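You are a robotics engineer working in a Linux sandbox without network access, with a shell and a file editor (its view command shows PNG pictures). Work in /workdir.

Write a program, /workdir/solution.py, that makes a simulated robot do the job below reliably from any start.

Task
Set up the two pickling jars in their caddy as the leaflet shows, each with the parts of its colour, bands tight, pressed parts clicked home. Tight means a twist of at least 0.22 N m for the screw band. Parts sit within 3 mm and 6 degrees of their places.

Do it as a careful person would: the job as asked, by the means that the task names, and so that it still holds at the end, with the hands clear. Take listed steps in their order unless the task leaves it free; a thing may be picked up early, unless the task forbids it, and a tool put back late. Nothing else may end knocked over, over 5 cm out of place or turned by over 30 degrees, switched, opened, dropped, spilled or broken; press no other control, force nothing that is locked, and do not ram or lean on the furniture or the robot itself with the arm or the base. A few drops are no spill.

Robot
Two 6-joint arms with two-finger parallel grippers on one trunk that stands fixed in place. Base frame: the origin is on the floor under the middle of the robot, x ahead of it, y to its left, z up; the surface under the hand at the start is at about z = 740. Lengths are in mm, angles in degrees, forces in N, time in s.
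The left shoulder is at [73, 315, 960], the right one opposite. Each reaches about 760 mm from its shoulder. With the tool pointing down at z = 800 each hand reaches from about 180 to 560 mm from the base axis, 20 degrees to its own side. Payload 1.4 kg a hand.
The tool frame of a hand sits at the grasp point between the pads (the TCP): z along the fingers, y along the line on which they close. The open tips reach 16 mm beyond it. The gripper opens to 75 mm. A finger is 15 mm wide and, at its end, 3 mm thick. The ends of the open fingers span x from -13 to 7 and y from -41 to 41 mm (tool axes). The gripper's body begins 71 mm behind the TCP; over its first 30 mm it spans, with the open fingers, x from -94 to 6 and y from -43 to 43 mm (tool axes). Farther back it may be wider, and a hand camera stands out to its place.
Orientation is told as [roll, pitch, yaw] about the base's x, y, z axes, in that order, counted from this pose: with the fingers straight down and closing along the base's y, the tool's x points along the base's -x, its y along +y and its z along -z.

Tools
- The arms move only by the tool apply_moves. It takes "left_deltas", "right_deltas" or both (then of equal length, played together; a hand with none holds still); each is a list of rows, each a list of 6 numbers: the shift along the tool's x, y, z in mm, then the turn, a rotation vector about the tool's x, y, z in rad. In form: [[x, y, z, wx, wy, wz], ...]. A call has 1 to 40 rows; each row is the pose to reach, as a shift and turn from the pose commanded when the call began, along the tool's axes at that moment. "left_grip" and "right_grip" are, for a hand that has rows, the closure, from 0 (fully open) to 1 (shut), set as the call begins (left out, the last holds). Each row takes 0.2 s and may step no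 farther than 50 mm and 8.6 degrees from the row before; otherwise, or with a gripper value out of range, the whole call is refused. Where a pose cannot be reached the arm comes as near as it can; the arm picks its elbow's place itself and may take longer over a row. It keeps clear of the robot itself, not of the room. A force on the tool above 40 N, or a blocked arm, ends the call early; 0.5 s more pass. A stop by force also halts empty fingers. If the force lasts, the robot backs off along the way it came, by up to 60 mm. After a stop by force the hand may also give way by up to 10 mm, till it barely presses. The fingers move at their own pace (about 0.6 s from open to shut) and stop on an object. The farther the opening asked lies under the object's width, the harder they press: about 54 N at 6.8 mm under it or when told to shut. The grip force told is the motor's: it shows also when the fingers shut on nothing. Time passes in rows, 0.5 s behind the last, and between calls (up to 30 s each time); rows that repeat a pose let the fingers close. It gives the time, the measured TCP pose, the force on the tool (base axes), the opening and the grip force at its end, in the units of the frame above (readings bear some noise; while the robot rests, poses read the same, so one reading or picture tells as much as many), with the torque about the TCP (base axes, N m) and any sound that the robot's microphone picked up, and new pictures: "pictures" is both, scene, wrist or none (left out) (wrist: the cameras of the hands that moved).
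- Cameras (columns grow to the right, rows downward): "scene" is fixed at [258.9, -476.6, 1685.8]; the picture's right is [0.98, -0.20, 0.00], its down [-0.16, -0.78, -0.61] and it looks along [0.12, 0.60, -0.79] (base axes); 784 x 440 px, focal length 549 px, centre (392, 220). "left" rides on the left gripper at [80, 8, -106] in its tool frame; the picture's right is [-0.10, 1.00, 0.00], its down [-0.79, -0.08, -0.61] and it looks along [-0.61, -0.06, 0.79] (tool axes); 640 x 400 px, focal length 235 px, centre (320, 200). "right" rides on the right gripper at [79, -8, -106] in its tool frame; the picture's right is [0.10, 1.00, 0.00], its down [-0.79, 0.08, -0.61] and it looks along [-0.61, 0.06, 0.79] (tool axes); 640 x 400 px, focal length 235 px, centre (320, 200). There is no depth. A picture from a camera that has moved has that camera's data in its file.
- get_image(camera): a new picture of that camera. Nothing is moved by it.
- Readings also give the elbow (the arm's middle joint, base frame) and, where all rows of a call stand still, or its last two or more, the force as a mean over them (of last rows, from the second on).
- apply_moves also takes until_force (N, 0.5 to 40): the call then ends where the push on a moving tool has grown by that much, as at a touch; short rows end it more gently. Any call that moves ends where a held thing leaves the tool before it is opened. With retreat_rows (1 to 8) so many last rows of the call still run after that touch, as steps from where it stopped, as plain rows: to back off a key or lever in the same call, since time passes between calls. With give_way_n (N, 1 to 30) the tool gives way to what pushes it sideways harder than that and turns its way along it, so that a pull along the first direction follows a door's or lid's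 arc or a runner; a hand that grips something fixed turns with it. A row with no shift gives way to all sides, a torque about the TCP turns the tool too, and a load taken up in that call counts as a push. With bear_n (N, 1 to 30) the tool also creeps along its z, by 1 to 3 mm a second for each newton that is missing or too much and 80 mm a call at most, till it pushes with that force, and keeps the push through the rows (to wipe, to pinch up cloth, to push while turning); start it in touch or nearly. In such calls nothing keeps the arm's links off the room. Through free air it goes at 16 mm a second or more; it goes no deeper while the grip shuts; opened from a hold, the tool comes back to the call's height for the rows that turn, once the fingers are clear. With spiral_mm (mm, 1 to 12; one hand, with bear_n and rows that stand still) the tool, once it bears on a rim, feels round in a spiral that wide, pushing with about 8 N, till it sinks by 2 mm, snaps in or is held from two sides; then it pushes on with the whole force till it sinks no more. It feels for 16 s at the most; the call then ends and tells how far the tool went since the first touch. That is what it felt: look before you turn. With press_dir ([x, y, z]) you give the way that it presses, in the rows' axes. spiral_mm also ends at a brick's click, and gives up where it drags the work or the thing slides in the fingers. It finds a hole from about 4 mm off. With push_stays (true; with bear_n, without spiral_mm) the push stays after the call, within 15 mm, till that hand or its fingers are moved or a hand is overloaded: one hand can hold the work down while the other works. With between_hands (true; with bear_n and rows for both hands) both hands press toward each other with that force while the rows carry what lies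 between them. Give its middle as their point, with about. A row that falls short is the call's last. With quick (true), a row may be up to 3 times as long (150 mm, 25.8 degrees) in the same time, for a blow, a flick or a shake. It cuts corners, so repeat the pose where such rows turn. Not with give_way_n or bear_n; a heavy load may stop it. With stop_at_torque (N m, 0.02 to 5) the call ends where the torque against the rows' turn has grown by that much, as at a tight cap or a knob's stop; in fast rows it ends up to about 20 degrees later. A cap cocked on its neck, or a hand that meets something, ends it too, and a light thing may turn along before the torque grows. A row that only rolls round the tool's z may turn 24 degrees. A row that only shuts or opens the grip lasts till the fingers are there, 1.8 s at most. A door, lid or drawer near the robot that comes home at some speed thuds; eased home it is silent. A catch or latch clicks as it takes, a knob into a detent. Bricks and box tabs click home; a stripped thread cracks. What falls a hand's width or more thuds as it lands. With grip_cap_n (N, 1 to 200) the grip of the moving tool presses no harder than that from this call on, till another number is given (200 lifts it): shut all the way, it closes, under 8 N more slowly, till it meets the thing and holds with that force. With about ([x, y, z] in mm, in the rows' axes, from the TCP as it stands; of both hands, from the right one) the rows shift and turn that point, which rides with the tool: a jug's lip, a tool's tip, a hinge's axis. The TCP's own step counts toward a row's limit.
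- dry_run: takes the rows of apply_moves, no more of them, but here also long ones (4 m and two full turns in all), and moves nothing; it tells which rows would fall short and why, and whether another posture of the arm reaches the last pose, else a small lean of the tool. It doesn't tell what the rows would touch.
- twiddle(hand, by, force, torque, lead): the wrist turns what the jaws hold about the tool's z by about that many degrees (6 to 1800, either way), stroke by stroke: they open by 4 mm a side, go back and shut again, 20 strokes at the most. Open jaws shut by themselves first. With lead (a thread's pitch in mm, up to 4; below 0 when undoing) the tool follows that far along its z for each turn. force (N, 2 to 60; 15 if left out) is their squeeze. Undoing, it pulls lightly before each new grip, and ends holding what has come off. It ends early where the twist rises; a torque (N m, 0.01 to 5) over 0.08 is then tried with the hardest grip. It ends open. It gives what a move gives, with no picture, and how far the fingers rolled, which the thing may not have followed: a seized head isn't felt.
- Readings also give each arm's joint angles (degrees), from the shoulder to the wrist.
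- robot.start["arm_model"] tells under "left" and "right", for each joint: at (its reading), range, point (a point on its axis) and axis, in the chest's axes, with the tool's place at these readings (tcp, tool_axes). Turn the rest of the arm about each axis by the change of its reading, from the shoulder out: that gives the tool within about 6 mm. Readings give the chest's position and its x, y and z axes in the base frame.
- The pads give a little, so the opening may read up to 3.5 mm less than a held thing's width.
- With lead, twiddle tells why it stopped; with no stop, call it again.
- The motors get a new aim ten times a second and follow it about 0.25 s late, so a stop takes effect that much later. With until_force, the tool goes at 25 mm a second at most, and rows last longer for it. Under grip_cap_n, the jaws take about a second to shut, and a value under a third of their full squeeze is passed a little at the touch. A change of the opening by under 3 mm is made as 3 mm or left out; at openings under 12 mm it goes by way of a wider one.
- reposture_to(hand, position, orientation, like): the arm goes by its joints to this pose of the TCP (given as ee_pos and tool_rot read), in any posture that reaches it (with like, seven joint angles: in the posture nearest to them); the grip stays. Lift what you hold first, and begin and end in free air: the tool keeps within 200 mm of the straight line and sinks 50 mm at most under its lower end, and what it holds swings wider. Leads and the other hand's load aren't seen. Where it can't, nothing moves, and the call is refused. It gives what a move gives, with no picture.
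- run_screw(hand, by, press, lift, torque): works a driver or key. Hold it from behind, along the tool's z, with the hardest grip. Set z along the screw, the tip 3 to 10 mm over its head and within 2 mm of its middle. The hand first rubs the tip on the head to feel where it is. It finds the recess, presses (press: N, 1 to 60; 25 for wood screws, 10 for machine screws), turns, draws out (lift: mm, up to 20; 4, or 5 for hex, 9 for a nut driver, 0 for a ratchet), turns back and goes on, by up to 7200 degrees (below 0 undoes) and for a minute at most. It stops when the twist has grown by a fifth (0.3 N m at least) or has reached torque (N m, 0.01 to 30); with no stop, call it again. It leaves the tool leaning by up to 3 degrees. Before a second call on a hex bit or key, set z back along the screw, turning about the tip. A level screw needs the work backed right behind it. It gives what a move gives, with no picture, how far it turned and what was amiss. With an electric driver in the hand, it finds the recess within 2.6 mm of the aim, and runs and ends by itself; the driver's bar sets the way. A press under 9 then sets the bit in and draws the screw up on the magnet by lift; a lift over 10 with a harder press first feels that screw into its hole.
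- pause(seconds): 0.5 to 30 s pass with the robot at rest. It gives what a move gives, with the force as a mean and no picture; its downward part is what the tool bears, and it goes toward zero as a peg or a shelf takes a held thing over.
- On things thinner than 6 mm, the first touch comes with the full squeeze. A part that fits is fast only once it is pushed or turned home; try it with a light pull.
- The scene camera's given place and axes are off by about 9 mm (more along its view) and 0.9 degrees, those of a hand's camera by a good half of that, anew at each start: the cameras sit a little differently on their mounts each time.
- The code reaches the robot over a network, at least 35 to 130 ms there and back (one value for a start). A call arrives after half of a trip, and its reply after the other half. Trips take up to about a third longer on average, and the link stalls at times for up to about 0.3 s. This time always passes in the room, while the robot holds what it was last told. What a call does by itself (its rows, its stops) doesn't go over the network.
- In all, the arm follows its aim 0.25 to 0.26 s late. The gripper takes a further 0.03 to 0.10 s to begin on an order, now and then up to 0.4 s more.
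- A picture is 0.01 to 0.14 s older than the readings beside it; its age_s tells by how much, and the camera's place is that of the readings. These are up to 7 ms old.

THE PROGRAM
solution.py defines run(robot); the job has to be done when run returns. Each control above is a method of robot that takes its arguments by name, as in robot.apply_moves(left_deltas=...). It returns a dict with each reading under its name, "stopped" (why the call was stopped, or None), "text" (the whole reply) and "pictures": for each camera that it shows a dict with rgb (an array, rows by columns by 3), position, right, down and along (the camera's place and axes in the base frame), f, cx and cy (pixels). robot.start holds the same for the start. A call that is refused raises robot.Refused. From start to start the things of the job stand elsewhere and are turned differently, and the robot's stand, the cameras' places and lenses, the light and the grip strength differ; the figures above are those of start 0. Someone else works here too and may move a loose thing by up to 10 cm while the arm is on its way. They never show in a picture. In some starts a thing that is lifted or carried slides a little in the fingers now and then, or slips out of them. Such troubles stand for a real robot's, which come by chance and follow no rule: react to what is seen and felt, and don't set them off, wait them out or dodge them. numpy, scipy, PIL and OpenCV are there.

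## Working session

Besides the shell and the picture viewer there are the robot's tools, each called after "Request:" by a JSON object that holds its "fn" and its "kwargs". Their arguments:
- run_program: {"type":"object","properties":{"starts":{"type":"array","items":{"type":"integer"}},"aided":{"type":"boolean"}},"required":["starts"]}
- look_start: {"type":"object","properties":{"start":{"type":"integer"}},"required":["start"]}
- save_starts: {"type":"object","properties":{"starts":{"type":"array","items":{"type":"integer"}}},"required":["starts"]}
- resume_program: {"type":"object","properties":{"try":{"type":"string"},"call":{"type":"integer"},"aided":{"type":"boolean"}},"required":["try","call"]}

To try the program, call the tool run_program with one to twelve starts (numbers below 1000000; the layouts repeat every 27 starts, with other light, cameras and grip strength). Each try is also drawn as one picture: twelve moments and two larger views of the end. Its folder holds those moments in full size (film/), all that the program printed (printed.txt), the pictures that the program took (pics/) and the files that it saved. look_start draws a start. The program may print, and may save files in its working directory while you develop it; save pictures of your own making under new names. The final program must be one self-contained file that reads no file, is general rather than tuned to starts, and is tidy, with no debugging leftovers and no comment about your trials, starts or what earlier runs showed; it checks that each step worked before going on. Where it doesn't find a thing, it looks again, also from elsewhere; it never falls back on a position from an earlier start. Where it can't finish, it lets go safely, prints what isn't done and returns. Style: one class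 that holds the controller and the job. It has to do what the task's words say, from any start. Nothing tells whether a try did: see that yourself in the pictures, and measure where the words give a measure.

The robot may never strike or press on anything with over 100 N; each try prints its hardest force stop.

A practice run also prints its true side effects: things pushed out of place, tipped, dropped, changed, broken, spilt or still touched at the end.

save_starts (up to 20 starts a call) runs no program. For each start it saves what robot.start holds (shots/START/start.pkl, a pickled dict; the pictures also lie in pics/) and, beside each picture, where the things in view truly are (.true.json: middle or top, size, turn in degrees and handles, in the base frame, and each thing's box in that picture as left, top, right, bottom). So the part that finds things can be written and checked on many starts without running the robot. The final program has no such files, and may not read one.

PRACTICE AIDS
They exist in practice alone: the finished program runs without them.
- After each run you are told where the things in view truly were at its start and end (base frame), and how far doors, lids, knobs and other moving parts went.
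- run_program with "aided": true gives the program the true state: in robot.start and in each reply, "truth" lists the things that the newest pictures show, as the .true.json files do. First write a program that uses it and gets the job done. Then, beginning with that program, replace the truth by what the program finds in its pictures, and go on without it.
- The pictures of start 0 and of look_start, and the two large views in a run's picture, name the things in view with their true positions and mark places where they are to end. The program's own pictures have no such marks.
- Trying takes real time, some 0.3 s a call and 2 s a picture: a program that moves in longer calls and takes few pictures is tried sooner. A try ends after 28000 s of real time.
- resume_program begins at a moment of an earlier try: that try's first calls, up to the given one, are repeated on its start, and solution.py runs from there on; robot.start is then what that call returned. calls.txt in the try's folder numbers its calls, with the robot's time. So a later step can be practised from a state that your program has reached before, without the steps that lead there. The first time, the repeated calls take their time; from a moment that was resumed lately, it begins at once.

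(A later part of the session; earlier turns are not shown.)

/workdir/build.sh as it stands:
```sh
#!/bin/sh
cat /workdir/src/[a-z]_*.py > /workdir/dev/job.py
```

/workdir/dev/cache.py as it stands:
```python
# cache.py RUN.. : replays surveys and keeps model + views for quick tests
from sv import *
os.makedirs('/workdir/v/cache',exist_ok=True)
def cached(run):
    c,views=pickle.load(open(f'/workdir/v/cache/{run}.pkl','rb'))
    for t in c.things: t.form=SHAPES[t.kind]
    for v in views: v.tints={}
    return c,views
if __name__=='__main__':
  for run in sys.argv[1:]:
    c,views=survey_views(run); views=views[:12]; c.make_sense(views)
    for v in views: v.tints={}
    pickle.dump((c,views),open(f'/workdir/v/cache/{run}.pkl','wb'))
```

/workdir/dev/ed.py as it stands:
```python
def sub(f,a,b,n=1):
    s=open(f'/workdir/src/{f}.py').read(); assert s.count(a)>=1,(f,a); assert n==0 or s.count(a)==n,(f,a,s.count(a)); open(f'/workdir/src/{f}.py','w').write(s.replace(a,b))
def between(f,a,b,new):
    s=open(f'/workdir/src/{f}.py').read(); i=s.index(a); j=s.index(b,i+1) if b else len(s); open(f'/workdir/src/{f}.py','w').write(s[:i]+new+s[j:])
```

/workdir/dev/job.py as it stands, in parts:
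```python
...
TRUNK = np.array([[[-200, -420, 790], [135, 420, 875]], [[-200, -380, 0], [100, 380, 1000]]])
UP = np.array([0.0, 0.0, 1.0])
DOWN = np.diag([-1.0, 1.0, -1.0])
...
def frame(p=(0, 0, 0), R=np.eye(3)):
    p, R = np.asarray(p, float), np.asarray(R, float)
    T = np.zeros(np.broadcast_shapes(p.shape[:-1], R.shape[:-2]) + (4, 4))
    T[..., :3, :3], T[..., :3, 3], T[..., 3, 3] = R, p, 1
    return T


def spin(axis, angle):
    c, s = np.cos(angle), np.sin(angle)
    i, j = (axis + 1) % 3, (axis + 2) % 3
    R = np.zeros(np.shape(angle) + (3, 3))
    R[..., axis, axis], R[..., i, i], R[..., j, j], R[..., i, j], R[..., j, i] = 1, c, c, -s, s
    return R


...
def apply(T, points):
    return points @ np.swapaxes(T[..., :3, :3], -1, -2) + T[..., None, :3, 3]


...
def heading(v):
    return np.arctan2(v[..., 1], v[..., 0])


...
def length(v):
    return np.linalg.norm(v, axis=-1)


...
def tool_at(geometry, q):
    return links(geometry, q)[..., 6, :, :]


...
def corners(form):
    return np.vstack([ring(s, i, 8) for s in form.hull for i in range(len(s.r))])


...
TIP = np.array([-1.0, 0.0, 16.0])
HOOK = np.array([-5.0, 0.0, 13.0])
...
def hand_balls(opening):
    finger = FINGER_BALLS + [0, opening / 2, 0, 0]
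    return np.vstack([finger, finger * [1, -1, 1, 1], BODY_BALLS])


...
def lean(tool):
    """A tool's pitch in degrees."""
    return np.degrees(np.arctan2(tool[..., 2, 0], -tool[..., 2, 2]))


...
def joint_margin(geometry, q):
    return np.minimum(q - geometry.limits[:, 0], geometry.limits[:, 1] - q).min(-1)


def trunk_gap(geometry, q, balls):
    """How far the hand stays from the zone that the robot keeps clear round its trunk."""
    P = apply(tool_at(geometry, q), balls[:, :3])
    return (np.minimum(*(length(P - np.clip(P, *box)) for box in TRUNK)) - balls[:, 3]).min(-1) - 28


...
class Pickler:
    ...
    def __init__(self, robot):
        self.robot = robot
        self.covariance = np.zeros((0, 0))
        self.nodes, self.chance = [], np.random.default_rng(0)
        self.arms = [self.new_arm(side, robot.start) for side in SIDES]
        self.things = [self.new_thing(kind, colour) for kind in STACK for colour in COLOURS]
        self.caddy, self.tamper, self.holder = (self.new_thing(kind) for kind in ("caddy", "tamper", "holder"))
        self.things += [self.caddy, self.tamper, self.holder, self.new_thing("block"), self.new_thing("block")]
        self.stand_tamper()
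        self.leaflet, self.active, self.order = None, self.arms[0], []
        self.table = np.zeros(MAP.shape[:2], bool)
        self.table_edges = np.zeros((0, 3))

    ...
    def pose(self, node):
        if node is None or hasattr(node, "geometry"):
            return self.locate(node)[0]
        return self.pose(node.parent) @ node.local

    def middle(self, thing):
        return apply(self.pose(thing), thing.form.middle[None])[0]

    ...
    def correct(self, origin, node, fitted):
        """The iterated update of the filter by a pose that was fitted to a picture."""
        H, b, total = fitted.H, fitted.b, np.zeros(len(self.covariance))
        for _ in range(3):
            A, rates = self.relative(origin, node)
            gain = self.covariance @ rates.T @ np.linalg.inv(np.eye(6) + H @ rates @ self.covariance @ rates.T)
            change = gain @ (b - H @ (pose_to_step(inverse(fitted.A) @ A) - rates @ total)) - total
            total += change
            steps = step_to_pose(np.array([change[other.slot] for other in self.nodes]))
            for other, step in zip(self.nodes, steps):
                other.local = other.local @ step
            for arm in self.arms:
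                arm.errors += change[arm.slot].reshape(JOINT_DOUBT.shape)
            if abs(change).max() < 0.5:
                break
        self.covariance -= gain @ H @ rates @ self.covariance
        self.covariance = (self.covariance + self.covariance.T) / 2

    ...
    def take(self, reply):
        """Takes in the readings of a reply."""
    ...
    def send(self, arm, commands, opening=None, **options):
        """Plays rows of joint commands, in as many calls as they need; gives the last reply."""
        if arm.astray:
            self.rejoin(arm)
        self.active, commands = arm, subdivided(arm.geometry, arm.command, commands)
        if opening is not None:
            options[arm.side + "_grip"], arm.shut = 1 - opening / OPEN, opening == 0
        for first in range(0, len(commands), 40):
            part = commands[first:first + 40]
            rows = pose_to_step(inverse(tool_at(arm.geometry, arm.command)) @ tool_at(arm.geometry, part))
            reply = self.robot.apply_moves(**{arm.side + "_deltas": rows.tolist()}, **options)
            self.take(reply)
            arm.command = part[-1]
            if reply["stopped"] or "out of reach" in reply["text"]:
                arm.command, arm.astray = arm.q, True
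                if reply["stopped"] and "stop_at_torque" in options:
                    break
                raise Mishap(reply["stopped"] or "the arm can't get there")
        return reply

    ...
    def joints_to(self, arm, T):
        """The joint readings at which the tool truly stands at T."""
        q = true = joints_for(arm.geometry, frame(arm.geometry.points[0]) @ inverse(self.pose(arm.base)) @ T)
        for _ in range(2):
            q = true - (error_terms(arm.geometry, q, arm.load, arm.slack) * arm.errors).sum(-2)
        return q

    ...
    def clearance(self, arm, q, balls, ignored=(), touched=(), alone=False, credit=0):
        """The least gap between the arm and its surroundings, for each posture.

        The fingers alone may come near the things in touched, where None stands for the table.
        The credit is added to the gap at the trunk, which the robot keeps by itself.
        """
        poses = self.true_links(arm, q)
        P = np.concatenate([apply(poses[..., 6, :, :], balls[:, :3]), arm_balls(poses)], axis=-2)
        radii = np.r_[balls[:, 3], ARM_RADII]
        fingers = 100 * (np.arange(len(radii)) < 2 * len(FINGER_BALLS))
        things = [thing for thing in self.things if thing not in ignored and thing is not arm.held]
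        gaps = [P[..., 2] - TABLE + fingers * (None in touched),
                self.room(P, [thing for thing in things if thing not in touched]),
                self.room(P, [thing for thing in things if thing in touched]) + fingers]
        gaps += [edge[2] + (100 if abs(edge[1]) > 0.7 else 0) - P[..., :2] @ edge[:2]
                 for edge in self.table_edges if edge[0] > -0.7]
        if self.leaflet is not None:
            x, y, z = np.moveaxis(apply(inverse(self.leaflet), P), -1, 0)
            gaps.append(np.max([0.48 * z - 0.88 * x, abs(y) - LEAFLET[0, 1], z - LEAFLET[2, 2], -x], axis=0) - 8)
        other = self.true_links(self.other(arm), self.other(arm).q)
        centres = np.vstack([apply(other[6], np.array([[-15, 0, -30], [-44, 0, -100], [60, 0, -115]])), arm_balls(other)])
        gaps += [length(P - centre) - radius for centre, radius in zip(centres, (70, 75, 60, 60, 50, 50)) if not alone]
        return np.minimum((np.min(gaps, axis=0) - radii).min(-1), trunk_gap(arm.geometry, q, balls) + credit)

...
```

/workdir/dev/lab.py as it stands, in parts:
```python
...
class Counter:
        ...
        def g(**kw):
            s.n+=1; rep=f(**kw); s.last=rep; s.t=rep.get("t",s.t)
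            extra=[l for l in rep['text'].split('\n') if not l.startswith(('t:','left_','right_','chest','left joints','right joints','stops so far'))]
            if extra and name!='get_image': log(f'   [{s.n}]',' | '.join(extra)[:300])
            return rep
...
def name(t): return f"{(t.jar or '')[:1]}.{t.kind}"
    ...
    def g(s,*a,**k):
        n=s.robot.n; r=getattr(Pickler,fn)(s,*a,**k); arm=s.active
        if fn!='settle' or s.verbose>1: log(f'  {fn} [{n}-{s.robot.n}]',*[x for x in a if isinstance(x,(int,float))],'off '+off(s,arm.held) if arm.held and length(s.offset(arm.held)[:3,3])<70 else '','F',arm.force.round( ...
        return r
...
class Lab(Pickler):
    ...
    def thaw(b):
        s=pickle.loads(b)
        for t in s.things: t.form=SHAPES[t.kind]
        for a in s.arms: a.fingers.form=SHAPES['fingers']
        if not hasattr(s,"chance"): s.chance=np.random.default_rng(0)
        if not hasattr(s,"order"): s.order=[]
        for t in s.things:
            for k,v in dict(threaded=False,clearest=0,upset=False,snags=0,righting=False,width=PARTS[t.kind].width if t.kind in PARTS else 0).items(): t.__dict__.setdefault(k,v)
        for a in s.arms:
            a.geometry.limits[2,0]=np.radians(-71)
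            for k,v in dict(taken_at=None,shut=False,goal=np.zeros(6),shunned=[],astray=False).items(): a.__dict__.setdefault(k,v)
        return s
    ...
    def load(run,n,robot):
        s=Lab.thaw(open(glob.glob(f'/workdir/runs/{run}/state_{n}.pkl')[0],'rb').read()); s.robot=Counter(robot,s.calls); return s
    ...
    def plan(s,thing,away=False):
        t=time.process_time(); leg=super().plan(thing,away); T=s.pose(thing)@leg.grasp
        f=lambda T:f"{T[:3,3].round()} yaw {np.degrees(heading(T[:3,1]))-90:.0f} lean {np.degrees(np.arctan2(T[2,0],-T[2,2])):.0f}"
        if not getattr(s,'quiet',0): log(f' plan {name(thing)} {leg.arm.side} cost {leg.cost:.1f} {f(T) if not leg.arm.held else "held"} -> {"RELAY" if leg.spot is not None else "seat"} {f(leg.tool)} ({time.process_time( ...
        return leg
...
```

```bash
cd /workdir; sed -n 128,215p runs/050_start172/log.txt | cut -c1-260; grep -l "meet the robot" runs/04[3-9]*/log.txt runs/050*/log.txt | xargs grep -c "meet the robot"
```

```text
    glide 159 miss [-1.36  0.74 -1.74] 0.7 F [0.  0.8 0. ]
   look 160: p.jar(236,0.95,0.67)
  leave [156-160]  F [0.  0.8 0. ] Mz 0.02 w 59.9
== p.jar at call 160 t 361.5 real 76923
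 DONE p.jar [0.3 0.4 0.2] tilt 0.2 [ 2.  -4.  -2.9  0. ]
== o.weight at call 160 t 361.5 real 76923
 plan o.weight left cost 8.8 [191. 311. 772.] yaw 90 lean -20 -> seat [369. 238. 856.] yaw -6 lean -20 (6.1s)
   [163] left hand out of reach, approached as far as the arm can: row 17 (row 17: the arm would meet the robot's body; short by 4.0 mm and 2.0 degrees)
MISHAP [163] o.weight: the arm can't get there ['pick', 'travel', 'follow', 'send']
    glide 167 miss [-0.33 -0.26  0.8 ] 0.6 F [-1.6 -0.6  0. ]
  recover [163-167]  F [-1.6 -0.6  0. ] Mz -0.02 w 30.0
== o.weight at call 167 t 386.3 real 76948
 plan o.weight left cost 9.3 [191. 318. 772.] yaw -95 lean -15 -> seat [370. 238. 856.] yaw -6 lean -15 (6.0s)
   [171] left hand out of reach, approached as far as the arm can: row 38 (row 38: the arm would meet the robot's body; short by 3.0 mm and 0.0 degrees)
MISHAP [171] o.weight: the arm can't get there ['pick', 'travel', 'follow', 'send']
    glide 174 miss [-0.86  0.05 -0.25] 0.1 F [ 0.7  0.  -0.7]
  recover [171-174]  F [ 0.7  0.  -0.7] Mz 0.04 w 30.0
== o.weight at call 174 t 416.6 real 76976
 plan o.weight left cost 11.3 [191. 311. 772.] yaw 90 lean -15 -> seat [370. 238. 856.] yaw -6 lean -15 (6.2s)
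   look 178: o.weight(128,0.91,0.62)
  settle [178-178] 3 10  F [ 0.9  1.3 -1.1] Mz -0.01 w 30.0
   [179] left hand out of reach, approached as far as the arm can: row 1 (row 1: the arm would meet the robot's body; short by 3.0 mm and 1.0 degrees)
MISHAP [179] o.weight: the arm can't get there ['pick', 'glide', 'glide', 'follow', 'send']
    glide 182 miss [-0.44 -0.21  0.92] 0.2 F [-0.2  0.  -0.2]
  recover [179-182]  F [-0.2  0.  -0.2] Mz 0.01 w 30.0
== o.weight at call 182 t 447.9 real 77007
 plan o.weight left cost 12.0 [191. 318. 772.] yaw -95 lean -20 -> seat [369. 238. 856.] yaw -6 lean -20 (6.7s)
   look 186: o.weight(135,1.00,0.66)
   [187] left hand out of reach, approached as far as the arm can: row 1 (row 1: the arm would meet the robot's body; short by 6.0 mm and 1.0 degrees)
MISHAP [187] o.weight: the arm can't get there ['pick', 'g', 'settle', 'glide', 'glide', 'follow', 'send']
    glide 190 miss [-1.02  0.05  0.42] 0.1 F [ 0.4 -0.9 -0.6]
  recover [187-190]  F [ 0.4 -0.9 -0.6] Mz 0.01 w 30.0
== o.weight at call 190 t 479.4 real 77045
 plan o.weight left cost 12.4 [191. 313. 771.] yaw 75 lean -5 -> seat [372. 238. 855.] yaw -6 lean -5 (5.9s)
   look 194: o.weight(123,0.89,0.66)
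   [195] left hand out of reach, approached as far as the arm can: row 2 (row 2: the arm would meet the robot's body; short by 6.0 mm and 0.0 degrees)
MISHAP [195] o.weight: the arm can't get there ['pick', 'g', 'settle', 'glide', 'glide', 'follow', 'send']
    glide 198 miss [-1.13 -0.16 -0.21] 0.4 F [-0.1  0.1 -0.3]
  recover [195-198]  F [-0.1  0.1 -0.3] Mz 0.03 w 30.0
== o.weight at call 198 t 508.9 real 77074
 plan o.weight left cost 13.7 [191. 310. 772.] yaw -265 lean -25 -> seat [369. 238. 856.] yaw -6 lean -25 (6.1s)
   [200] left hand out of reach, approached as far as the arm can: row 19 (row 19: the arm would meet the robot's body; short by 3.0 mm and 1.0 degrees)
MISHAP [200] o.weight: the arm can't get there ['pick', 'travel', 'follow', 'send']
    glide 203 miss [-0.93 -0.3   0.3 ] 0.3 F [-0.8 -0.2 -1.1]
  recover [200-203]  F [-0.8 -0.2 -1.1] Mz -0.02 w 30.0
== o.weight at call 203 t 525.5 real 77093
 plan o.weight left cost 13.8 [191. 317. 771.] yaw -80 lean -5 -> seat [372. 238. 855.] yaw -6 lean -5 (6.2s)
   [206] left hand out of reach, approached as far as the arm can: row 34 (row 34: the arm would meet the robot's body; short by 5.0 mm and 0.0 degrees)
MISHAP [206] o.weight: the arm can't get there ['pick', 'travel', 'follow', 'send']
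    glide 209 miss [-0.77 -0.15 -0.36] 0.2 F [ 0.5 -0.3  0. ]
  recover [206-209]  F [ 0.5 -0.3  0. ] Mz 0.01 w 30.0
== o.weight at call 209 t 554.4 real 77119
 plan o.weight right cost 14.5 [191. 308. 771.] yaw -265 lean -40 -> seat [370. 232. 855.] yaw 54 lean -40 (5.9s)
   [213] right hand out of reach, approached as far as the arm can: row 8 (row 8: the arm would meet the robot's body; short by 5.0 mm and 0.0 degrees)
MISHAP [213] o.weight: the arm can't get there ['pick', 'travel', 'follow', 'send']
    glide 216 miss [-3.28 -0.17 -5.9 ] 0.7 F [-1.2 -2.5 -0.5]
  recover [213-216]  F [-1.2 -2.5 -0.5] Mz -0.03 w 30.0
== o.weight at call 216 t 583.8 real 77146
 plan o.weight left cost 15.3 [191. 318. 772.] yaw -95 lean -15 -> seat [370. 238. 856.] yaw -6 lean -15 (5.7s)
   [220] left hand out of reach, approached as far as the arm can: row 35 (row 35: the arm would meet the robot's body; short by 6.0 mm and 3.0 degrees)
MISHAP [220] o.weight: the arm can't get there ['pick', 'travel', 'follow', 'send']
    glide 223 miss [-0.98 -0.38 -0.44] 0.2 F [-0.3 -0.4  0. ]
  recover [220-223]  F [-0.3 -0.4  0. ] Mz 0.0 w 30.0
== o.weight at call 223 t 613.7 real 77173
 plan o.weight left cost 15.4 [191. 313. 771.] yaw 75 lean -5 -> seat [372. 238. 855.] yaw -6 lean -5 (6.5s)
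   look 227: o.weight(123,0.93,0.63)
   [228] left hand out of reach, approached as far as the arm can: row 1 (row 1: the arm would meet the robot's body; short by 5.0 mm and 0.0 degrees)
MISHAP [228] o.weight: the arm can't get there ['pick', 'g', 'settle', 'glide', 'glide', 'follow', 'send']
    glide 231 miss [-0.59 -0.02  0.22] 0.2 F [ 0.2 -0.8 -0.5]
  recover [228-231]  F [ 0.2 -0.8 -0.5] Mz 0.0 w 30.0
== o.weight at call 231 t 643.1 real 77201
 plan o.weight left cost 16.7 [191. 310. 772.] yaw -270 lean -25 -> seat [369. 238. 856.] yaw -6 lean -25 (6.2s)
   [233] left hand out of reach, approached as far as the arm can: row 18 (row 18: the arm would meet the robot's body; short by 5.0 mm and 1.0 degrees)
MISHAP [233] o.weight: the arm can't get there ['pick', 'travel', 'follow', 'send']
    glide 236 miss [-0.92 -0.26 -0.06] 0.3 F [ 0.4 -1.1 -1.3]
  recover [233-236]  F [ 0.4 -1.1 -1.3] Mz 0.0 w 30.0
== o.weight at call 236 t 659.4 real 77218
 plan o.weight left cost 17.6 [191. 317. 772.] yaw -80 lean -5 -> seat [372. 238. 855.] yaw -6 lean -5 (5.7s)
   [239] left hand out of reach, approached as far as the arm can: row 32 (row 32: the arm would meet the robot's body; short by 5.0 mm and 0.0 degrees)
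MISHAP [239] o.weight: the arm can't get there ['pick', 'travel', 'follow', 'send']
    glide 242 miss [-1.01 -0.21 -0.59] 0.1 F [ 0.5  0.1 -0.7]
  recover [239-242]  F [ 0.5  0.1 -0.7] Mz 0.02 w 30.0
== o.weight at call 242 t 687.2 real 77243
 plan o.weight right cost 17.7 [191. 308. 771.] yaw -265 lean -40 -> seat [370. 232. 855.] yaw 54 lean -40 (5.7s)
   [246] right hand out of reach, approached as far as the arm can: row 8 (row 8: the arm would meet the robot's body; short by 6.0 mm and 0.0 degrees)
MISHAP [246] o.weight: the arm can't get there ['pick', 'travel', 'follow', 'send']
    glide 249 miss [-3.05  0.4  -6.25] 0.4 F [1.3 2.  0.1]
  recover [246-249]  F [1.3 2.  0.1] Mz -0.04 w 30.0
runs/044_start118/log.txt:7
runs/050_start172/log.txt:32
```

```bash
cd /workdir; sed -n 160,166p runs/050_start172/calls.txt | cut -c1-400; grep -n -A1 -B1 "meet the robot" runs/044_start118/log.txt | cut -c1-250 | head -40; cat dev/tb3.py | head -40
```

```text
160 361.5 s get_image
161 369.1 s apply_moves
162 377.9 s apply_moves
163 381.8 s apply_moves
164 383.0 s apply_moves
165 386.3 s apply_moves
166 393.1 s reposture_to
1:20 40 314 770 60.1 (166, -20, 37) (158, -28, 38, "left hand would fall short: row 2 (row 2: the arm would meet the robot's body; short by 18.0 mm and 0.0 degrees; no clear posture reaches the last pose from here; it does with the tool turned by [-2
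2:20 25 314 770 60.1 (174, -44, 36) (166, -52, 34, "left hand would fall short: row 2 (row 2: the arm would meet the robot's body; short by 13.0 mm and 0.0 degrees; no clear posture reaches the last pose from here; it does with the tool turned by [-1
3:20 10 314 770 60.1 (190, -57, 27) (182, -57, 25, "left hand would fall short: row 2 (row 2: the arm would meet the robot's body; short by 17.0 mm and 0.0 degrees; no clear posture reaches the last pose from here; it does with the tool turned by [-1
4:90 0 314 770 60.1 (222, -2, 18) (214, -10, 16, "left hand would fall short: row 2 (row 2: the arm would meet the robot's body; short by 8.0 mm and 0.0 degrees; no clear posture reaches the last pose from here; it does with the tool turned by [-11.0
5:70 20 314 770 60.1 (214, 3, 31) (206, -5, 30, "left hand would fall short: row 2 (row 2: the arm would meet the robot's body; short by 4.0 mm and 0.0 degrees; no clear posture reaches the last pose from here; it does with the tool turned by [-14.0,
6:20 40 150 770 60.1 (166, -20, 43) (158, -28, 44, "left hand would fall short: row 2 (row 2: the arm would meet the robot's body; short by 19.0 mm and 0.0 degrees; no clear posture reaches the last pose from here; it does with the tool turned by [-1
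7-20 40 450 770 60.1 (134, -31, 33) (126, -35, 34, 'left hand would fall short: row 1, 2 (row 1: joint 4 at its end (1 is at the shoulder); short by 38.0 mm and 11.0 degrees; no clear posture reaches the last pose from here; it does with the tool tur
8:100 -20 314 770 60.1 (230, 10, 16) (222, 2, 15, "left hand would fall short: row 2 (row 2: the arm would meet the robot's body; short by 8.0 mm and 0.0 degrees; no clear posture reaches the last pose from here; it does with the tool turned by [-2.0
from cache import *
runs=[os.path.basename(p)[:-4] for p in sorted(glob.glob('/workdir/v/cache/*'))]
for run in runs:
    c,views=cached(run); r=[]
    for vs in (views[:8],views):
        c.table[:]=False; c.map_table(vs); Y=MAP[c.on_table(MAP)>0]; r+=[Y[:,0].min(),Y[:,1].min(),Y[:,1].max()]
    print(run,r)
```

```bash
cd /workdir/dev; python - <<'E'
from ed import *
sub('f_move','''            self.take(reply)
            arm.command = part[-1]
''','''            self.take(reply)
            arm.command, self.shyness = part[-1], min(self.shyness + 6 * ("robot's body" in reply["text"]), 24)
''')
sub('f_move','''        The credit is added to the gap at the trunk, which the robot keeps by itself.
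''','''        The credit is added to the gap at the trunk, which the robot keeps by itself; each time it does, shyness grows.
''')
sub('f_move','trunk_gap(arm.geometry, q, balls) + credit)','trunk_gap(arm.geometry, q, balls) + credit - self.shyness)')
sub('e_model','self.leaflet, self.active, self.order = None, self.arms[0], []','self.leaflet, self.active, self.order, self.shyness = None, self.arms[0], [], 0')
sub('i_job','''        for arm in self.arms:
            arm.shunned = []
''','''        self.shyness = 0
        for arm in self.arms:
            arm.shunned = []
''')
E
sed -i 's/        if not hasattr(s,"order"): s.order=\[\]/        if not hasattr(s,"order"): s.order=[]\n        if not hasattr(s,"shyness"): s.shyness=0/' lab.py; ../build.sh
cat > t_tr2.py <<'E'
from lab import *
c=Lab.thaw(open(f'/workdir/runs/050_start172/state_160.pkl','rb').read()); c.quiet=True
t=next(t for t in c.things if name(t)=='o.weight'); print(c.pose(t)[:3,3])
for extra in (0,6,12,18,24):
    c.shyness=extra
    t0=time.time(); leg=c.plan(t); T=c.pose(t)@leg.grasp; q=c.joints_to(leg.arm,T)
    b=hand_balls(30); P=apply(tool_at(leg.arm.geometry,q),b[:,:3]); g=np.minimum(*(length(P - np.clip(P, *box)) for box in TRUNK))-b[:,3]
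    print(extra,leg.arm.side,round(leg.cost,1),T[:3,3].round(),'z',T[:3,2],'y',T[:3,1],'yaw',np.degrees(heading(T[:3,1]))-90,'lean',lean(T),'relay' if leg.spot is not None else '',np.degrees(q).round(),'gap',g.min().round(),b[g.argmin()],P[g.argmin()].round(),f'{time.time()-t0:.0f}s')
E
python t_tr2.py; grep -n "" ../runs/044_start118/log.txt | cut -c1-60 | head -20; grep -n "survey missing" -A6 ../runs/050_start133/log.txt | cut -c1-600; ls ../shots | head -40 | tr '\n' ' '
```

```text
[189.58 314.69 740.05]
0 left 8.8 [191. 311. 772.] z [-0.16  0.34 -0.93] y [-0.98  0.    0.17] yaw 89.99999979183858 lean -20.010189113736782  [ -3.   4.  67. -60.  19.  95.] gap 24.0 [-10.  29. -86.  18.] [177. 286. 857.] 5s
6 left 19.7 [191. 314. 772.] z [-0.19 -0.02 -0.98] y [-0.93  0.34  0.17] yaw 70.00000008866692 lean 4.990328779879745  [ 18.  11.  62. -62.   2.  55.] gap 30.0 [  87.    0. -115.   25.] [188. 230. 890.] 5s
12 left 42.4 [192. 316. 773.] z [-0.33 -0.19 -0.93] y [-0.81  0.56  0.17] yaw 55.00000023370623 lean 19.991491590936302  [ 21.  25.  51. -53.  -4.  37.] gap 38.0 [  87.    0. -115.   25.] [190. 261. 906.] 5s
18 left 72.1 [194. 315. 773.] z [-0.57 -0.05 -0.82] y [-0.09  1.    0.  ] yaw 4.999999920277347 lean 34.99883063881723 relay [  5.  39.  36. -40.  -1.   2.] gap 42.0 [  87.    0. -115.   25.] [188. 307. 915.] 5s
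24 left inf [181. 315. 768.] z [ 0.87 -0.09 -0.49] y [ 0.    0.98 -0.17] yaw -1.5794194041518494e-07 lean -60.000282395999925  [  94.   27.   97. -109.  -59.  -95.] gap -42.0 [ -44.    0. -166.   42.] [ 58. 332. 887.] 1s
1:20 40 314 770 60.1 (166, -20, 37) (158, -28, 38, "left han
2:20 25 314 770 60.1 (174, -44, 36) (166, -52, 34, "left han
3:20 10 314 770 60.1 (190, -57, 27) (182, -57, 25, "left han
4:90 0 314 770 60.1 (222, -2, 18) (214, -10, 16, "left hand 
5:70 20 314 770 60.1 (214, 3, 31) (206, -5, 30, "left hand w
6:20 40 150 770 60.1 (166, -20, 43) (158, -28, 44, "left han
7:20 40 450 770 60.1 (134, -31, 33) (126, -35, 34, 'left han
8:100 -20 314 770 60.1 (230, 10, 16) (222, 2, 15, "left hand
3:survey missing [] table [ 620. -320.  730. 1050.] p.jar[666. 145.] o.jar[ 681. -255.] p.weight[559. 168.] o.weight[ 405. -414.] p.lid[447. -23.] o.lid[ 432. -254.] p.band[490. 350.] o.band[ 783. -397.] p.grommet[429.  51.] o.grommet[ 561. -401.] p.airlock[446. 188.] o.airlock[ 564. -338.] p.bell[488. 119.] o.bell[ 566. -271.] p.cap[747. 239.] o.cap[ 440. -334.] .caddy[607. -53.] .tamper[ 431. -109.] .holder[ 431. -109.] .block[624. 253.] .block[ 624. -352.] [array([ 0., -4.,  4., -4.]), array([-4.,  0.,  4., -4.])]
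4-BARRED p.cap
5-== p.cap at call 35 t 93.2 real 76260
6- plan p.cap left cost inf [738. 239. 756.] yaw 0 lean -60 -> seat [437. 252. 765.] yaw -262 lean 30 (0.1s)
7-MISHAP [35] p.cap: what looks like it is out of reach ['g', 'drag']
8-BARRED o.band
9-== o.band at call 35 t 93.2 real 76389
0 1 10 11 12 13 14 15 16 17 18 19 2 20 21 22 23 24 25 26 27 28 29 3 30 31 32 33 34 35 36 37 38 39 4 5 6 7 8 9 
```

```bash
cd /workdir/dev; python - <<'E'
from ed import *
sub('f_move','''("robot's body" in reply["text"]), 24)''','''("robot's body" in reply["text"]), 18)''')
E
../build.sh; ls ../shots/25 ../shots/25/pics; ls ../runs/050_start133 | grep state_ | sort -t_ -k2 -n | tr '\n' ' ' | cut -c1-900; grep -n "p.cap" ../runs/050_start133/log.txt | cut -c1-220 | tail -12; grep -n "LEAFLET" ../src/*.py | head -4; grep -n "cap" ../runs/043_start106/log.txt | cut -c1-220 | head -20
```

```text
../shots/25:
pics
start.pkl

../shots/25/pics:
000_left.json
000_left.png
000_left.true.json
000_right.json
000_right.png
000_right.true.json
000_scene.json
000_scene.png
000_scene.true.json
state_35.pkl state_65.pkl state_81.pkl state_116.pkl state_157.pkl state_204.pkl state_241.pkl state_274.pkl state_300.pkl state_401.pkl state_495.pkl state_551.pkl state_567.pkl state_598.pkl state_613.pkl state_659.pkl state_686.pkl state_740.pkl state_761.pkl state_788.pkl state_836.pkl state_863.pkl state_921.pkl state_938.pkl state_939.pkl 
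4:BARRED p.cap
5:== p.cap at call 35 t 93.2 real 76260
6: plan p.cap left cost inf [738. 239. 756.] yaw 0 lean -60 -> seat [437. 252. 765.] yaw -262 lean 30 (0.1s)
7:MISHAP [35] p.cap: what looks like it is out of reach ['g', 'drag']
23:   look 49: FOUND p.cap [748. 239. 740.]
814:== p.cap at call 863 t 1492.0 real 78358
815: plan p.cap left cost inf [740. 237. 756.] yaw -0 lean -60 -> seat [604.  19. 925.] yaw -21 lean -60 (0.1s)
816:MISHAP [863] p.cap: what looks like it is out of reach ['g', 'drag']
837:   look 886: FOUND p.cap [748. 238. 740.]
891:== p.cap at call 938 t 1640.4 real 78485
892: plan p.cap left cost inf [740. 238. 756.] yaw -0 lean -60 -> seat [605.  19. 925.] yaw -21 lean -60 (0.1s)
893:MISHAP [938] p.cap: what looks like it is out of reach ['g', 'drag']
../src/b_shapes.py:46:LEAFLET = np.array([[0, 212, 0], [0, -212, 0], [145, -212, 267], [145, 212, 267]])
../src/e_model.py:365:            wedge = np.vstack([LEAFLET, LEAFLET * [1, 1, 0]]) * 1.12
../src/e_model.py:415:        across, up = LEAFLET[0] - LEAFLET[1], LEAFLET[2] - LEAFLET[1]
../src/e_model.py:420:            return (LEAFLET[1] + u * across + v * up
1:survey missing [] table [ 630. -330.  730. 1060.] p.jar[670. 148.] o.jar[ 686. -254.] p.weight[562. 171.] o.weight[ 408. -414.] p.lid[450. -21.] o.lid[ 435. -253.] p.band[493. 353.] o.band[ 788. -397.] p.grommet[432.  
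2:BARRED p.cap
3:== p.cap at call 32 t 62.0 real 49144
4: plan p.cap left cost inf [743. 242. 756.] yaw -0 lean -60 -> seat [440. 255. 765.] yaw -262 lean 30 (0.0s)
5: drag p.cap [751. 242. 747.] left 17.9 [-49.  34.  -0.] z [ 0.71 -0.49 -0.5 ] x [ 0.29  0.85 -0.43]
6:   look 37: p.jar!(115,1.00,0.33) p.cap(129,0.83,0.69)
9:   look 39: p.cap(139,0.62,0.60)
15:   look 48: p.cap(130,0.80,0.57)
383:   look 389: p.jar!(158,0.24,0.27) o.jar!(223,0.48,0.29) o.weight(141,0.84,0.54) p.bell!(25,0.24,0.12) p.cap!(32,0.62,0.29) off [-5.  -0.8 50.7] tilt 0.4
391:   look 395: o.jar(256,0.99,0.67) o.weight(141,0.85,0.53) p.cap!(32,0.34,0.16) off [-3.1  5.7 30.6] tilt 1.2
397:   look 400: o.jar(227,1.00,0.62) o.weight(141,0.86,0.56) p.cap!(32,0.52,0.12) off [-0.4  0.1 32.1] tilt 0.2
405:   look 407: o.jar(239,0.99,0.68) o.weight(141,0.85,0.55) p.bell!(18,0.35,0.17) p.cap!(32,0.58,0.34) off [-1.7  4.2 33.8] tilt 0.2
476:   look 472: o.lid(181,0.91,0.68) o.cap(112,0.96,0.77)
481:   look 477: o.lid(189,0.84,0.72) p.cap!(13,0.38,0.35)
1158:== p.cap at call 1247 t 1904.5 real 51861
1159: plan p.cap left cost 8.4 [699. 270. 758.] yaw -15 lean -45 -> seat [608.  20. 928.] yaw -19 lean -45 (4.1s)
1160:   look 1251: p.cap(112,0.97,0.76) .block(152,0.90,0.80)
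1164:   look 1254: p.cap(110,0.87,0.56) .block(282,0.79,0.82)
1173:   look 1263: p.cap(118,0.83,0.52) .block(208,0.93,0.85)
1174: plan p.cap left cost 4.2 held -> seat [607.  21. 927.] yaw -19 lean -46 (0.0s)
```

View /workdir/shots/25/pics/000_scene.png

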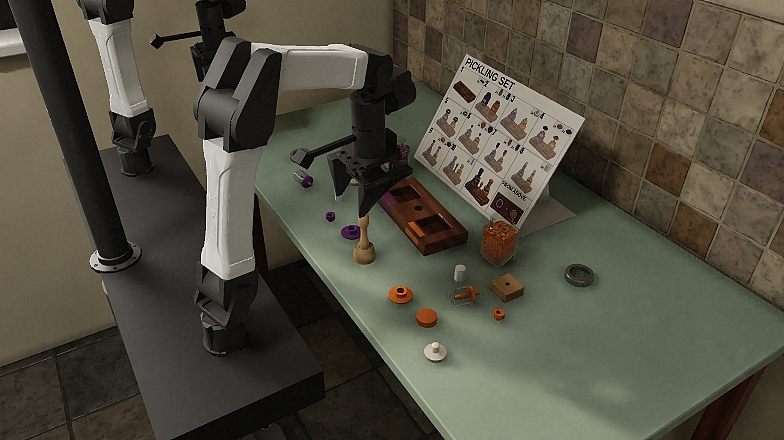

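```bash
cd /workdir/dev; cat > t_dr.py <<'E'
from lab import *
import job
for run,n in (('050_start133',65),('050_start133',863),('043_start106',32)):
    c=Lab.thaw(open(f'/workdir/runs/{run}/state_{n}.pkl','rb').read()); c.quiet=True
    thing=next(t for t in c.things if name(t)=='p.cap'); self=c
    print(run,c.pose(thing)[:3,3],c.leaflet[:3,3],np.degrees(heading(c.leaflet[:3,0])),[np.degrees(a.errors[0]).round(1) for a in c.arms],c.table_edges[:,2],c.pose(c.arms[0].base)[:3,3])
    pose=self.pose(thing); body, others = apply(pose, corners(thing.form)), [t for t in self.things if t is not thing]
    foot = self.middle(thing) * [1, 1, 0]
    yaws, pitches, rolls = np.radians(list(product((-40,-20, 0, 20,40), range(-75, -19, 5), range(-105, 106, 15)))).T
    arm=c.arms[0]
    for aside, far in product(np.radians(range(-75, 16, 15)), (30, 60)):
        way = heading(foot - arm.geometry.points[0]) + aside
        ahead = spin(2, way)[:, 0]
        rim = body[(body @ (ahead + 2 * UP)).argmax()]
        rim = foot + rim[2] * UP + ahead * ((rim - foot) @ ahead)
        slopes = frame(rim, spin(2, way + yaws) @ spin(1, pitches) @ DOWN)
        tools, shift = slopes @ frame(HOOK, spin(2, rolls)) @ frame(-TIP), -far * ahead
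        q = self.joints_to(arm, frame([30 * UP, 0 * UP, shift / 2, shift, shift + 30 * UP])[:, None] @ tools)
        margin = np.degrees(joint_margin(arm.geometry, q).min(0)); fits=margin>6
        room=self.room(body + np.linspace(0.2, 1, 5)[:, None, None] * shift, others).min()
        gap = self.clearance(arm, q, hand_balls(0), [thing], [None], alone=True).min(0)
        k=np.minimum(gap-4,margin-6).argmax()
        lf=c.leaflet; c.leaflet=None; g2=self.clearance(arm, q[:,k], hand_balls(0), [thing], [None], alone=True).min(0); c.leaflet=lf
        g3=self.clearance(arm, q[:,k], hand_balls(0), self.things, [None], alone=True).min(0)
        print(round(np.degrees(aside)),far,'fits',fits.sum(),'room',room.round(),'best gap',gap[fits].max(initial=-99).round(1),'joint best',gap[k].round(1),margin[k].round(1),np.degrees([yaws[k],pitches[k],rolls[k]]),'noleaf',g2.round(1),'nothings',g3.round(1),np.degrees(q[1,k]).round())
E
python t_dr.py; python -c "
import json
for t in json.load(open('/workdir/shots/25/pics/000_scene.true.json')): print(t)
" | cut -c1-200 | head -30
```

```text
050_start133 [747.51 239.04 740.  ] [752.83  32.03 740.  ] -4.050990660885902 [array([-0.8,  0.5,  0.2, -3.8,  2.4, -1.5]), array([-0.2,  0.2, -0.9, -1.7,  1. ,  3.7])] [ 620. -320.  730. 1050.] [ 62.07 300.26 924.42]
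-75 30 fits 40 room 73.0 best gap -0.0 joint best -0.0 6.4 [ 20. -70.  75.] noleaf 0.4 nothings -0.0 [   4.   91.  -57.  -81.  -60. -108.]
-75 60 fits 39 room 73.0 best gap -1.9 joint best -0.0 2.1 [ 20. -70.  75.] noleaf 0.4 nothings -0.0 [   4.   91.  -57.  -81.  -60. -108.]
-60 30 fits 95 room 69.0 best gap -5.2 joint best -0.6 -0.1 [ 40. -55. -60.] noleaf 1.7 nothings -0.6 [  1.  92. -71. -70. -23.  46.]
-60 60 fits 94 room 57.0 best gap -5.2 joint best -0.6 -0.1 [ 40. -55. -60.] noleaf 1.7 nothings -0.6 [  1.  92. -71. -70. -23.  46.]
-45 30 fits 154 room 62.0 best gap -7.8 joint best -1.6 -0.1 [ 20. -60. -75.] noleaf 9.6 nothings -1.6 [  4.  95. -71. -76. -31.  58.]
-45 60 fits 153 room 43.0 best gap -7.8 joint best -1.6 -0.1 [ 20. -60. -75.] noleaf 9.6 nothings -1.6 [  4.  95. -71. -76. -31.  58.]
-30 30 fits 190 room 57.0 best gap -10.4 joint best 0.2 -0.1 [ 20. -50. -45.] noleaf 0.2 nothings 1.2 [ -1.  90. -71. -65. -13.  38.]
-30 60 fits 189 room 33.0 best gap -10.4 joint best 0.2 -0.1 [ 20. -50. -45.] noleaf 0.2 nothings 1.2 [ -1.  90. -71. -65. -13.  38.]
-15 30 fits 204 room 53.0 best gap -12.5 joint best 0.9 -0.1 [  0. -50.  15.] noleaf 2.0 nothings 0.9 [ -4.  89. -71. -64. -15. -24.]
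-15 60 fits 203 room 25.0 best gap -12.5 joint best 1.1 -0.1 [  0. -50.  15.] noleaf 2.0 nothings 1.1 [ -4.  89. -71. -64. -15. -24.]
0 30 fits 219 room 52.0 best gap -12.5 joint best 1.0 -0.1 [-20. -55. -60.] noleaf 2.9 nothings 1.0 [  3.  92. -71. -70. -24.  45.]
0 60 fits 219 room 22.0 best gap -12.5 joint best 1.3 -0.1 [-20. -55. -60.] noleaf 2.9 nothings 1.3 [  3.  92. -71. -70. -24.  45.]
15 30 fits 204 room 48.0 best gap -11.7 joint best 0.7 -0.1 [  0. -50. -15.] noleaf 2.0 nothings 0.7 [ -5.  89. -71. -64.  10.  27.]
15 60 fits 202 room 23.0 best gap -11.7 joint best 1.0 -0.1 [-40. -60. -75.] noleaf 3.9 nothings 1.0 [  5.  95. -71. -75. -32.  57.]
050_start133 [0. 0. 0.] [752.83  32.03 740.  ] -4.050990660885902 [array([-0.8, -0.2,  0.8, -3.8,  2.4, -1.7]), array([-0.3,  0.1,  0.2, -2. ,  1. ,  3.8])] [ 620. -320.  730. 1050.] [ 65.23 299.04 922.87]
-75 30 fits 0 room 90.0 best gap -99.0 joint best -323.8 -30.5 [-40. -75. -90.] noleaf -323.8 nothings -323.8 [-88. 148. -72.  -7. -53. -71.]
-75 60 fits 0 room 90.0 best gap -99.0 joint best -323.8 -30.5 [-40. -75. -90.] noleaf -323.8 nothings -323.8 [-88. 148. -72.  -7. -53. -71.]
-60 30 fits 0 room 90.0 best gap -99.0 joint best -336.4 -32.1 [-40. -75. -90.] noleaf -336.4 nothings -336.4 [-83. 150. -72. -14. -62. -63.]
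-60 60 fits 0 room 90.0 best gap -99.0 joint best -336.4 -32.3 [-40. -75. -90.] noleaf -336.4 nothings -336.4 [-83. 150. -72. -14. -62. -63.]
-45 30 fits 0 room 90.0 best gap -99.0 joint best -357.1 -34.1 [-40. -75. -90.] noleaf -357.1 nothings -357.1 [-79. 152. -72. -29. -71. -48.]
-45 60 fits 0 room 90.0 best gap -99.0 joint best -357.1 -34.5 [-40. -75. -90.] noleaf -357.1 nothings -357.1 [-79. 152. -72. -29. -71. -48.]
-30 30 fits 0 room 90.0 best gap -99.0 joint best -377.4 -56.8 [ 20. -75.  90.] noleaf -377.4 nothings -377.4 [-114.  173.  -72. -174.    1.  -87.]
-30 60 fits 0 room 90.0 best gap -99.0 joint best -377.7 -185.1 [ 40. -75. -90.] noleaf -377.7 nothings -377.7 [-104.  173.  -72. -173.   11.   96.]
-15 30 fits 0 room 90.0 best gap -99.0 joint best -377.2 -56.8 [ 20. -75. -90.] noleaf -377.2 nothings -377.2 [ -97.  173.  -72. -173.   -1.   93.]
-15 60 fits 0 room 90.0 best gap -99.0 joint best -377.7 -185.2 [ 20. -75. -90.] noleaf -377.7 nothings -377.7 [ -97.  173.  -72. -173.   -1.   93.]
0 30 fits 0 room 90.0 best gap -99.0 joint best -377.3 -56.5 [  0. -75. -90.] noleaf -377.3 nothings -377.3 [ -91.  173.  -72. -173.  -12.   90.]
0 60 fits 0 room 90.0 best gap -99.0 joint best -378.0 -58.4 [  0. -75. -90.] noleaf -378.0 nothings -378.0 [ -91.  173.  -72. -173.  -12.   90.]
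15 30 fits 0 room 90.0 best gap -99.0 joint best -377.7 -56.0 [-20. -75. -90.] noleaf -377.7 nothings -377.7 [ -85.  172.  -72. -172.  -23.   87.]
15 60 fits 0 room 90.0 best gap -99.0 joint best -378.5 -58.0 [-20. -75. -90.] noleaf -378.5 nothings -378.5 [ -85.  172.  -72. -172.  -23.   87.]
043_start106 [751.44 242.11 739.98] [757.18  -8.52 740.  ] -4.94623721577781 [array([-0.7,  0.4, -0.4, -3.5,  2.5, -1.6]), array([-0.2,  0.4, -0. , -3.2,  1. ,  3.6])] [ 630. -330.  730. 1060.] [ 63.16 302.46 924.4 ]
-75 30 fits 38 room 72.0 best gap 5.6 joint best 5.6 15.5 [ 40. -55.  45.] noleaf 7.3 nothings 5.6 [ -2.  84. -56. -74. -32. -67.]
-75 60 fits 36 room 72.0 best gap 5.6 joint best 5.6 15.5 [ 40. -55.  45.] noleaf 7.3 nothings 5.6 [ -2.  84. -56. -74. -32. -67.]
-60 30 fits 90 room 69.0 best gap 6.2 joint best 6.2 16.6 [ 20. -60.  75.] noleaf 7.1 nothings 6.2 [ -0.  82. -44. -86. -39. -99.]
-60 60 fits 89 room 57.0 best gap 6.2 joint best 6.2 14.1 [ 20. -60.  75.] noleaf 7.1 nothings 6.2 [ -0.  82. -44. -86. -39. -99.]
-45 30 fits 144 room 62.0 best gap 4.2 joint best 4.2 11.3 [  0. -60.  75.] noleaf 7.2 nothings 4.2 [   1.   87.  -56.  -75.  -44. -105.]
-45 60 fits 143 room 43.0 best gap 4.2 joint best 4.2 8.8 [  0. -60.  75.] noleaf 7.2 nothings 4.2 [   1.   87.  -56.  -75.  -44. -105.]
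-30 30 fits 179 room 57.0 best gap 5.3 joint best 5.3 26.4 [  0. -60.  60.] noleaf 5.3 nothings 6.4 [ -2.  82. -45. -89. -30. -76.]
-30 60 fits 178 room 32.0 best gap 5.3 joint best 5.3 26.4 [  0. -60.  60.] noleaf 5.3 nothings 6.4 [ -2.  82. -45. -89. -30. -76.]
-15 30 fits 194 room 54.0 best gap 10.6 joint best 10.6 14.6 [-20. -55.  75.] noleaf 11.7 nothings 10.6 [ -1.  86. -56. -74. -33. -98.]
-15 60 fits 192 room 25.0 best gap 10.6 joint best 10.6 14.6 [-20. -55.  75.] noleaf 11.7 nothings 10.6 [ -1.  86. -56. -74. -33. -98.]
0 30 fits 206 room 52.0 best gap 8.1 joint best 7.1 16.8 [-40. -60.  75.] noleaf 7.1 nothings 15.8 [   1.   87.  -54.  -79.  -41. -100.]
0 60 fits 206 room 22.0 best gap 5.9 joint best 5.9 11.6 [-20. -55.  45.] noleaf 5.9 nothings 8.2 [ -3.  86. -59. -77. -20. -56.]
15 30 fits 191 room 48.0 best gap 8.2 joint best 4.7 17.3 [-40. -55.  60.] noleaf 4.7 nothings 16.6 [ -2.  84. -54. -79. -24. -75.]
15 60 fits 190 room 23.0 best gap 8.2 joint best 8.2 6.6 [-40. -55.  45.] noleaf 8.2 nothings 8.2 [ -2.  88. -64. -72. -25. -60.]
time_s
things
```

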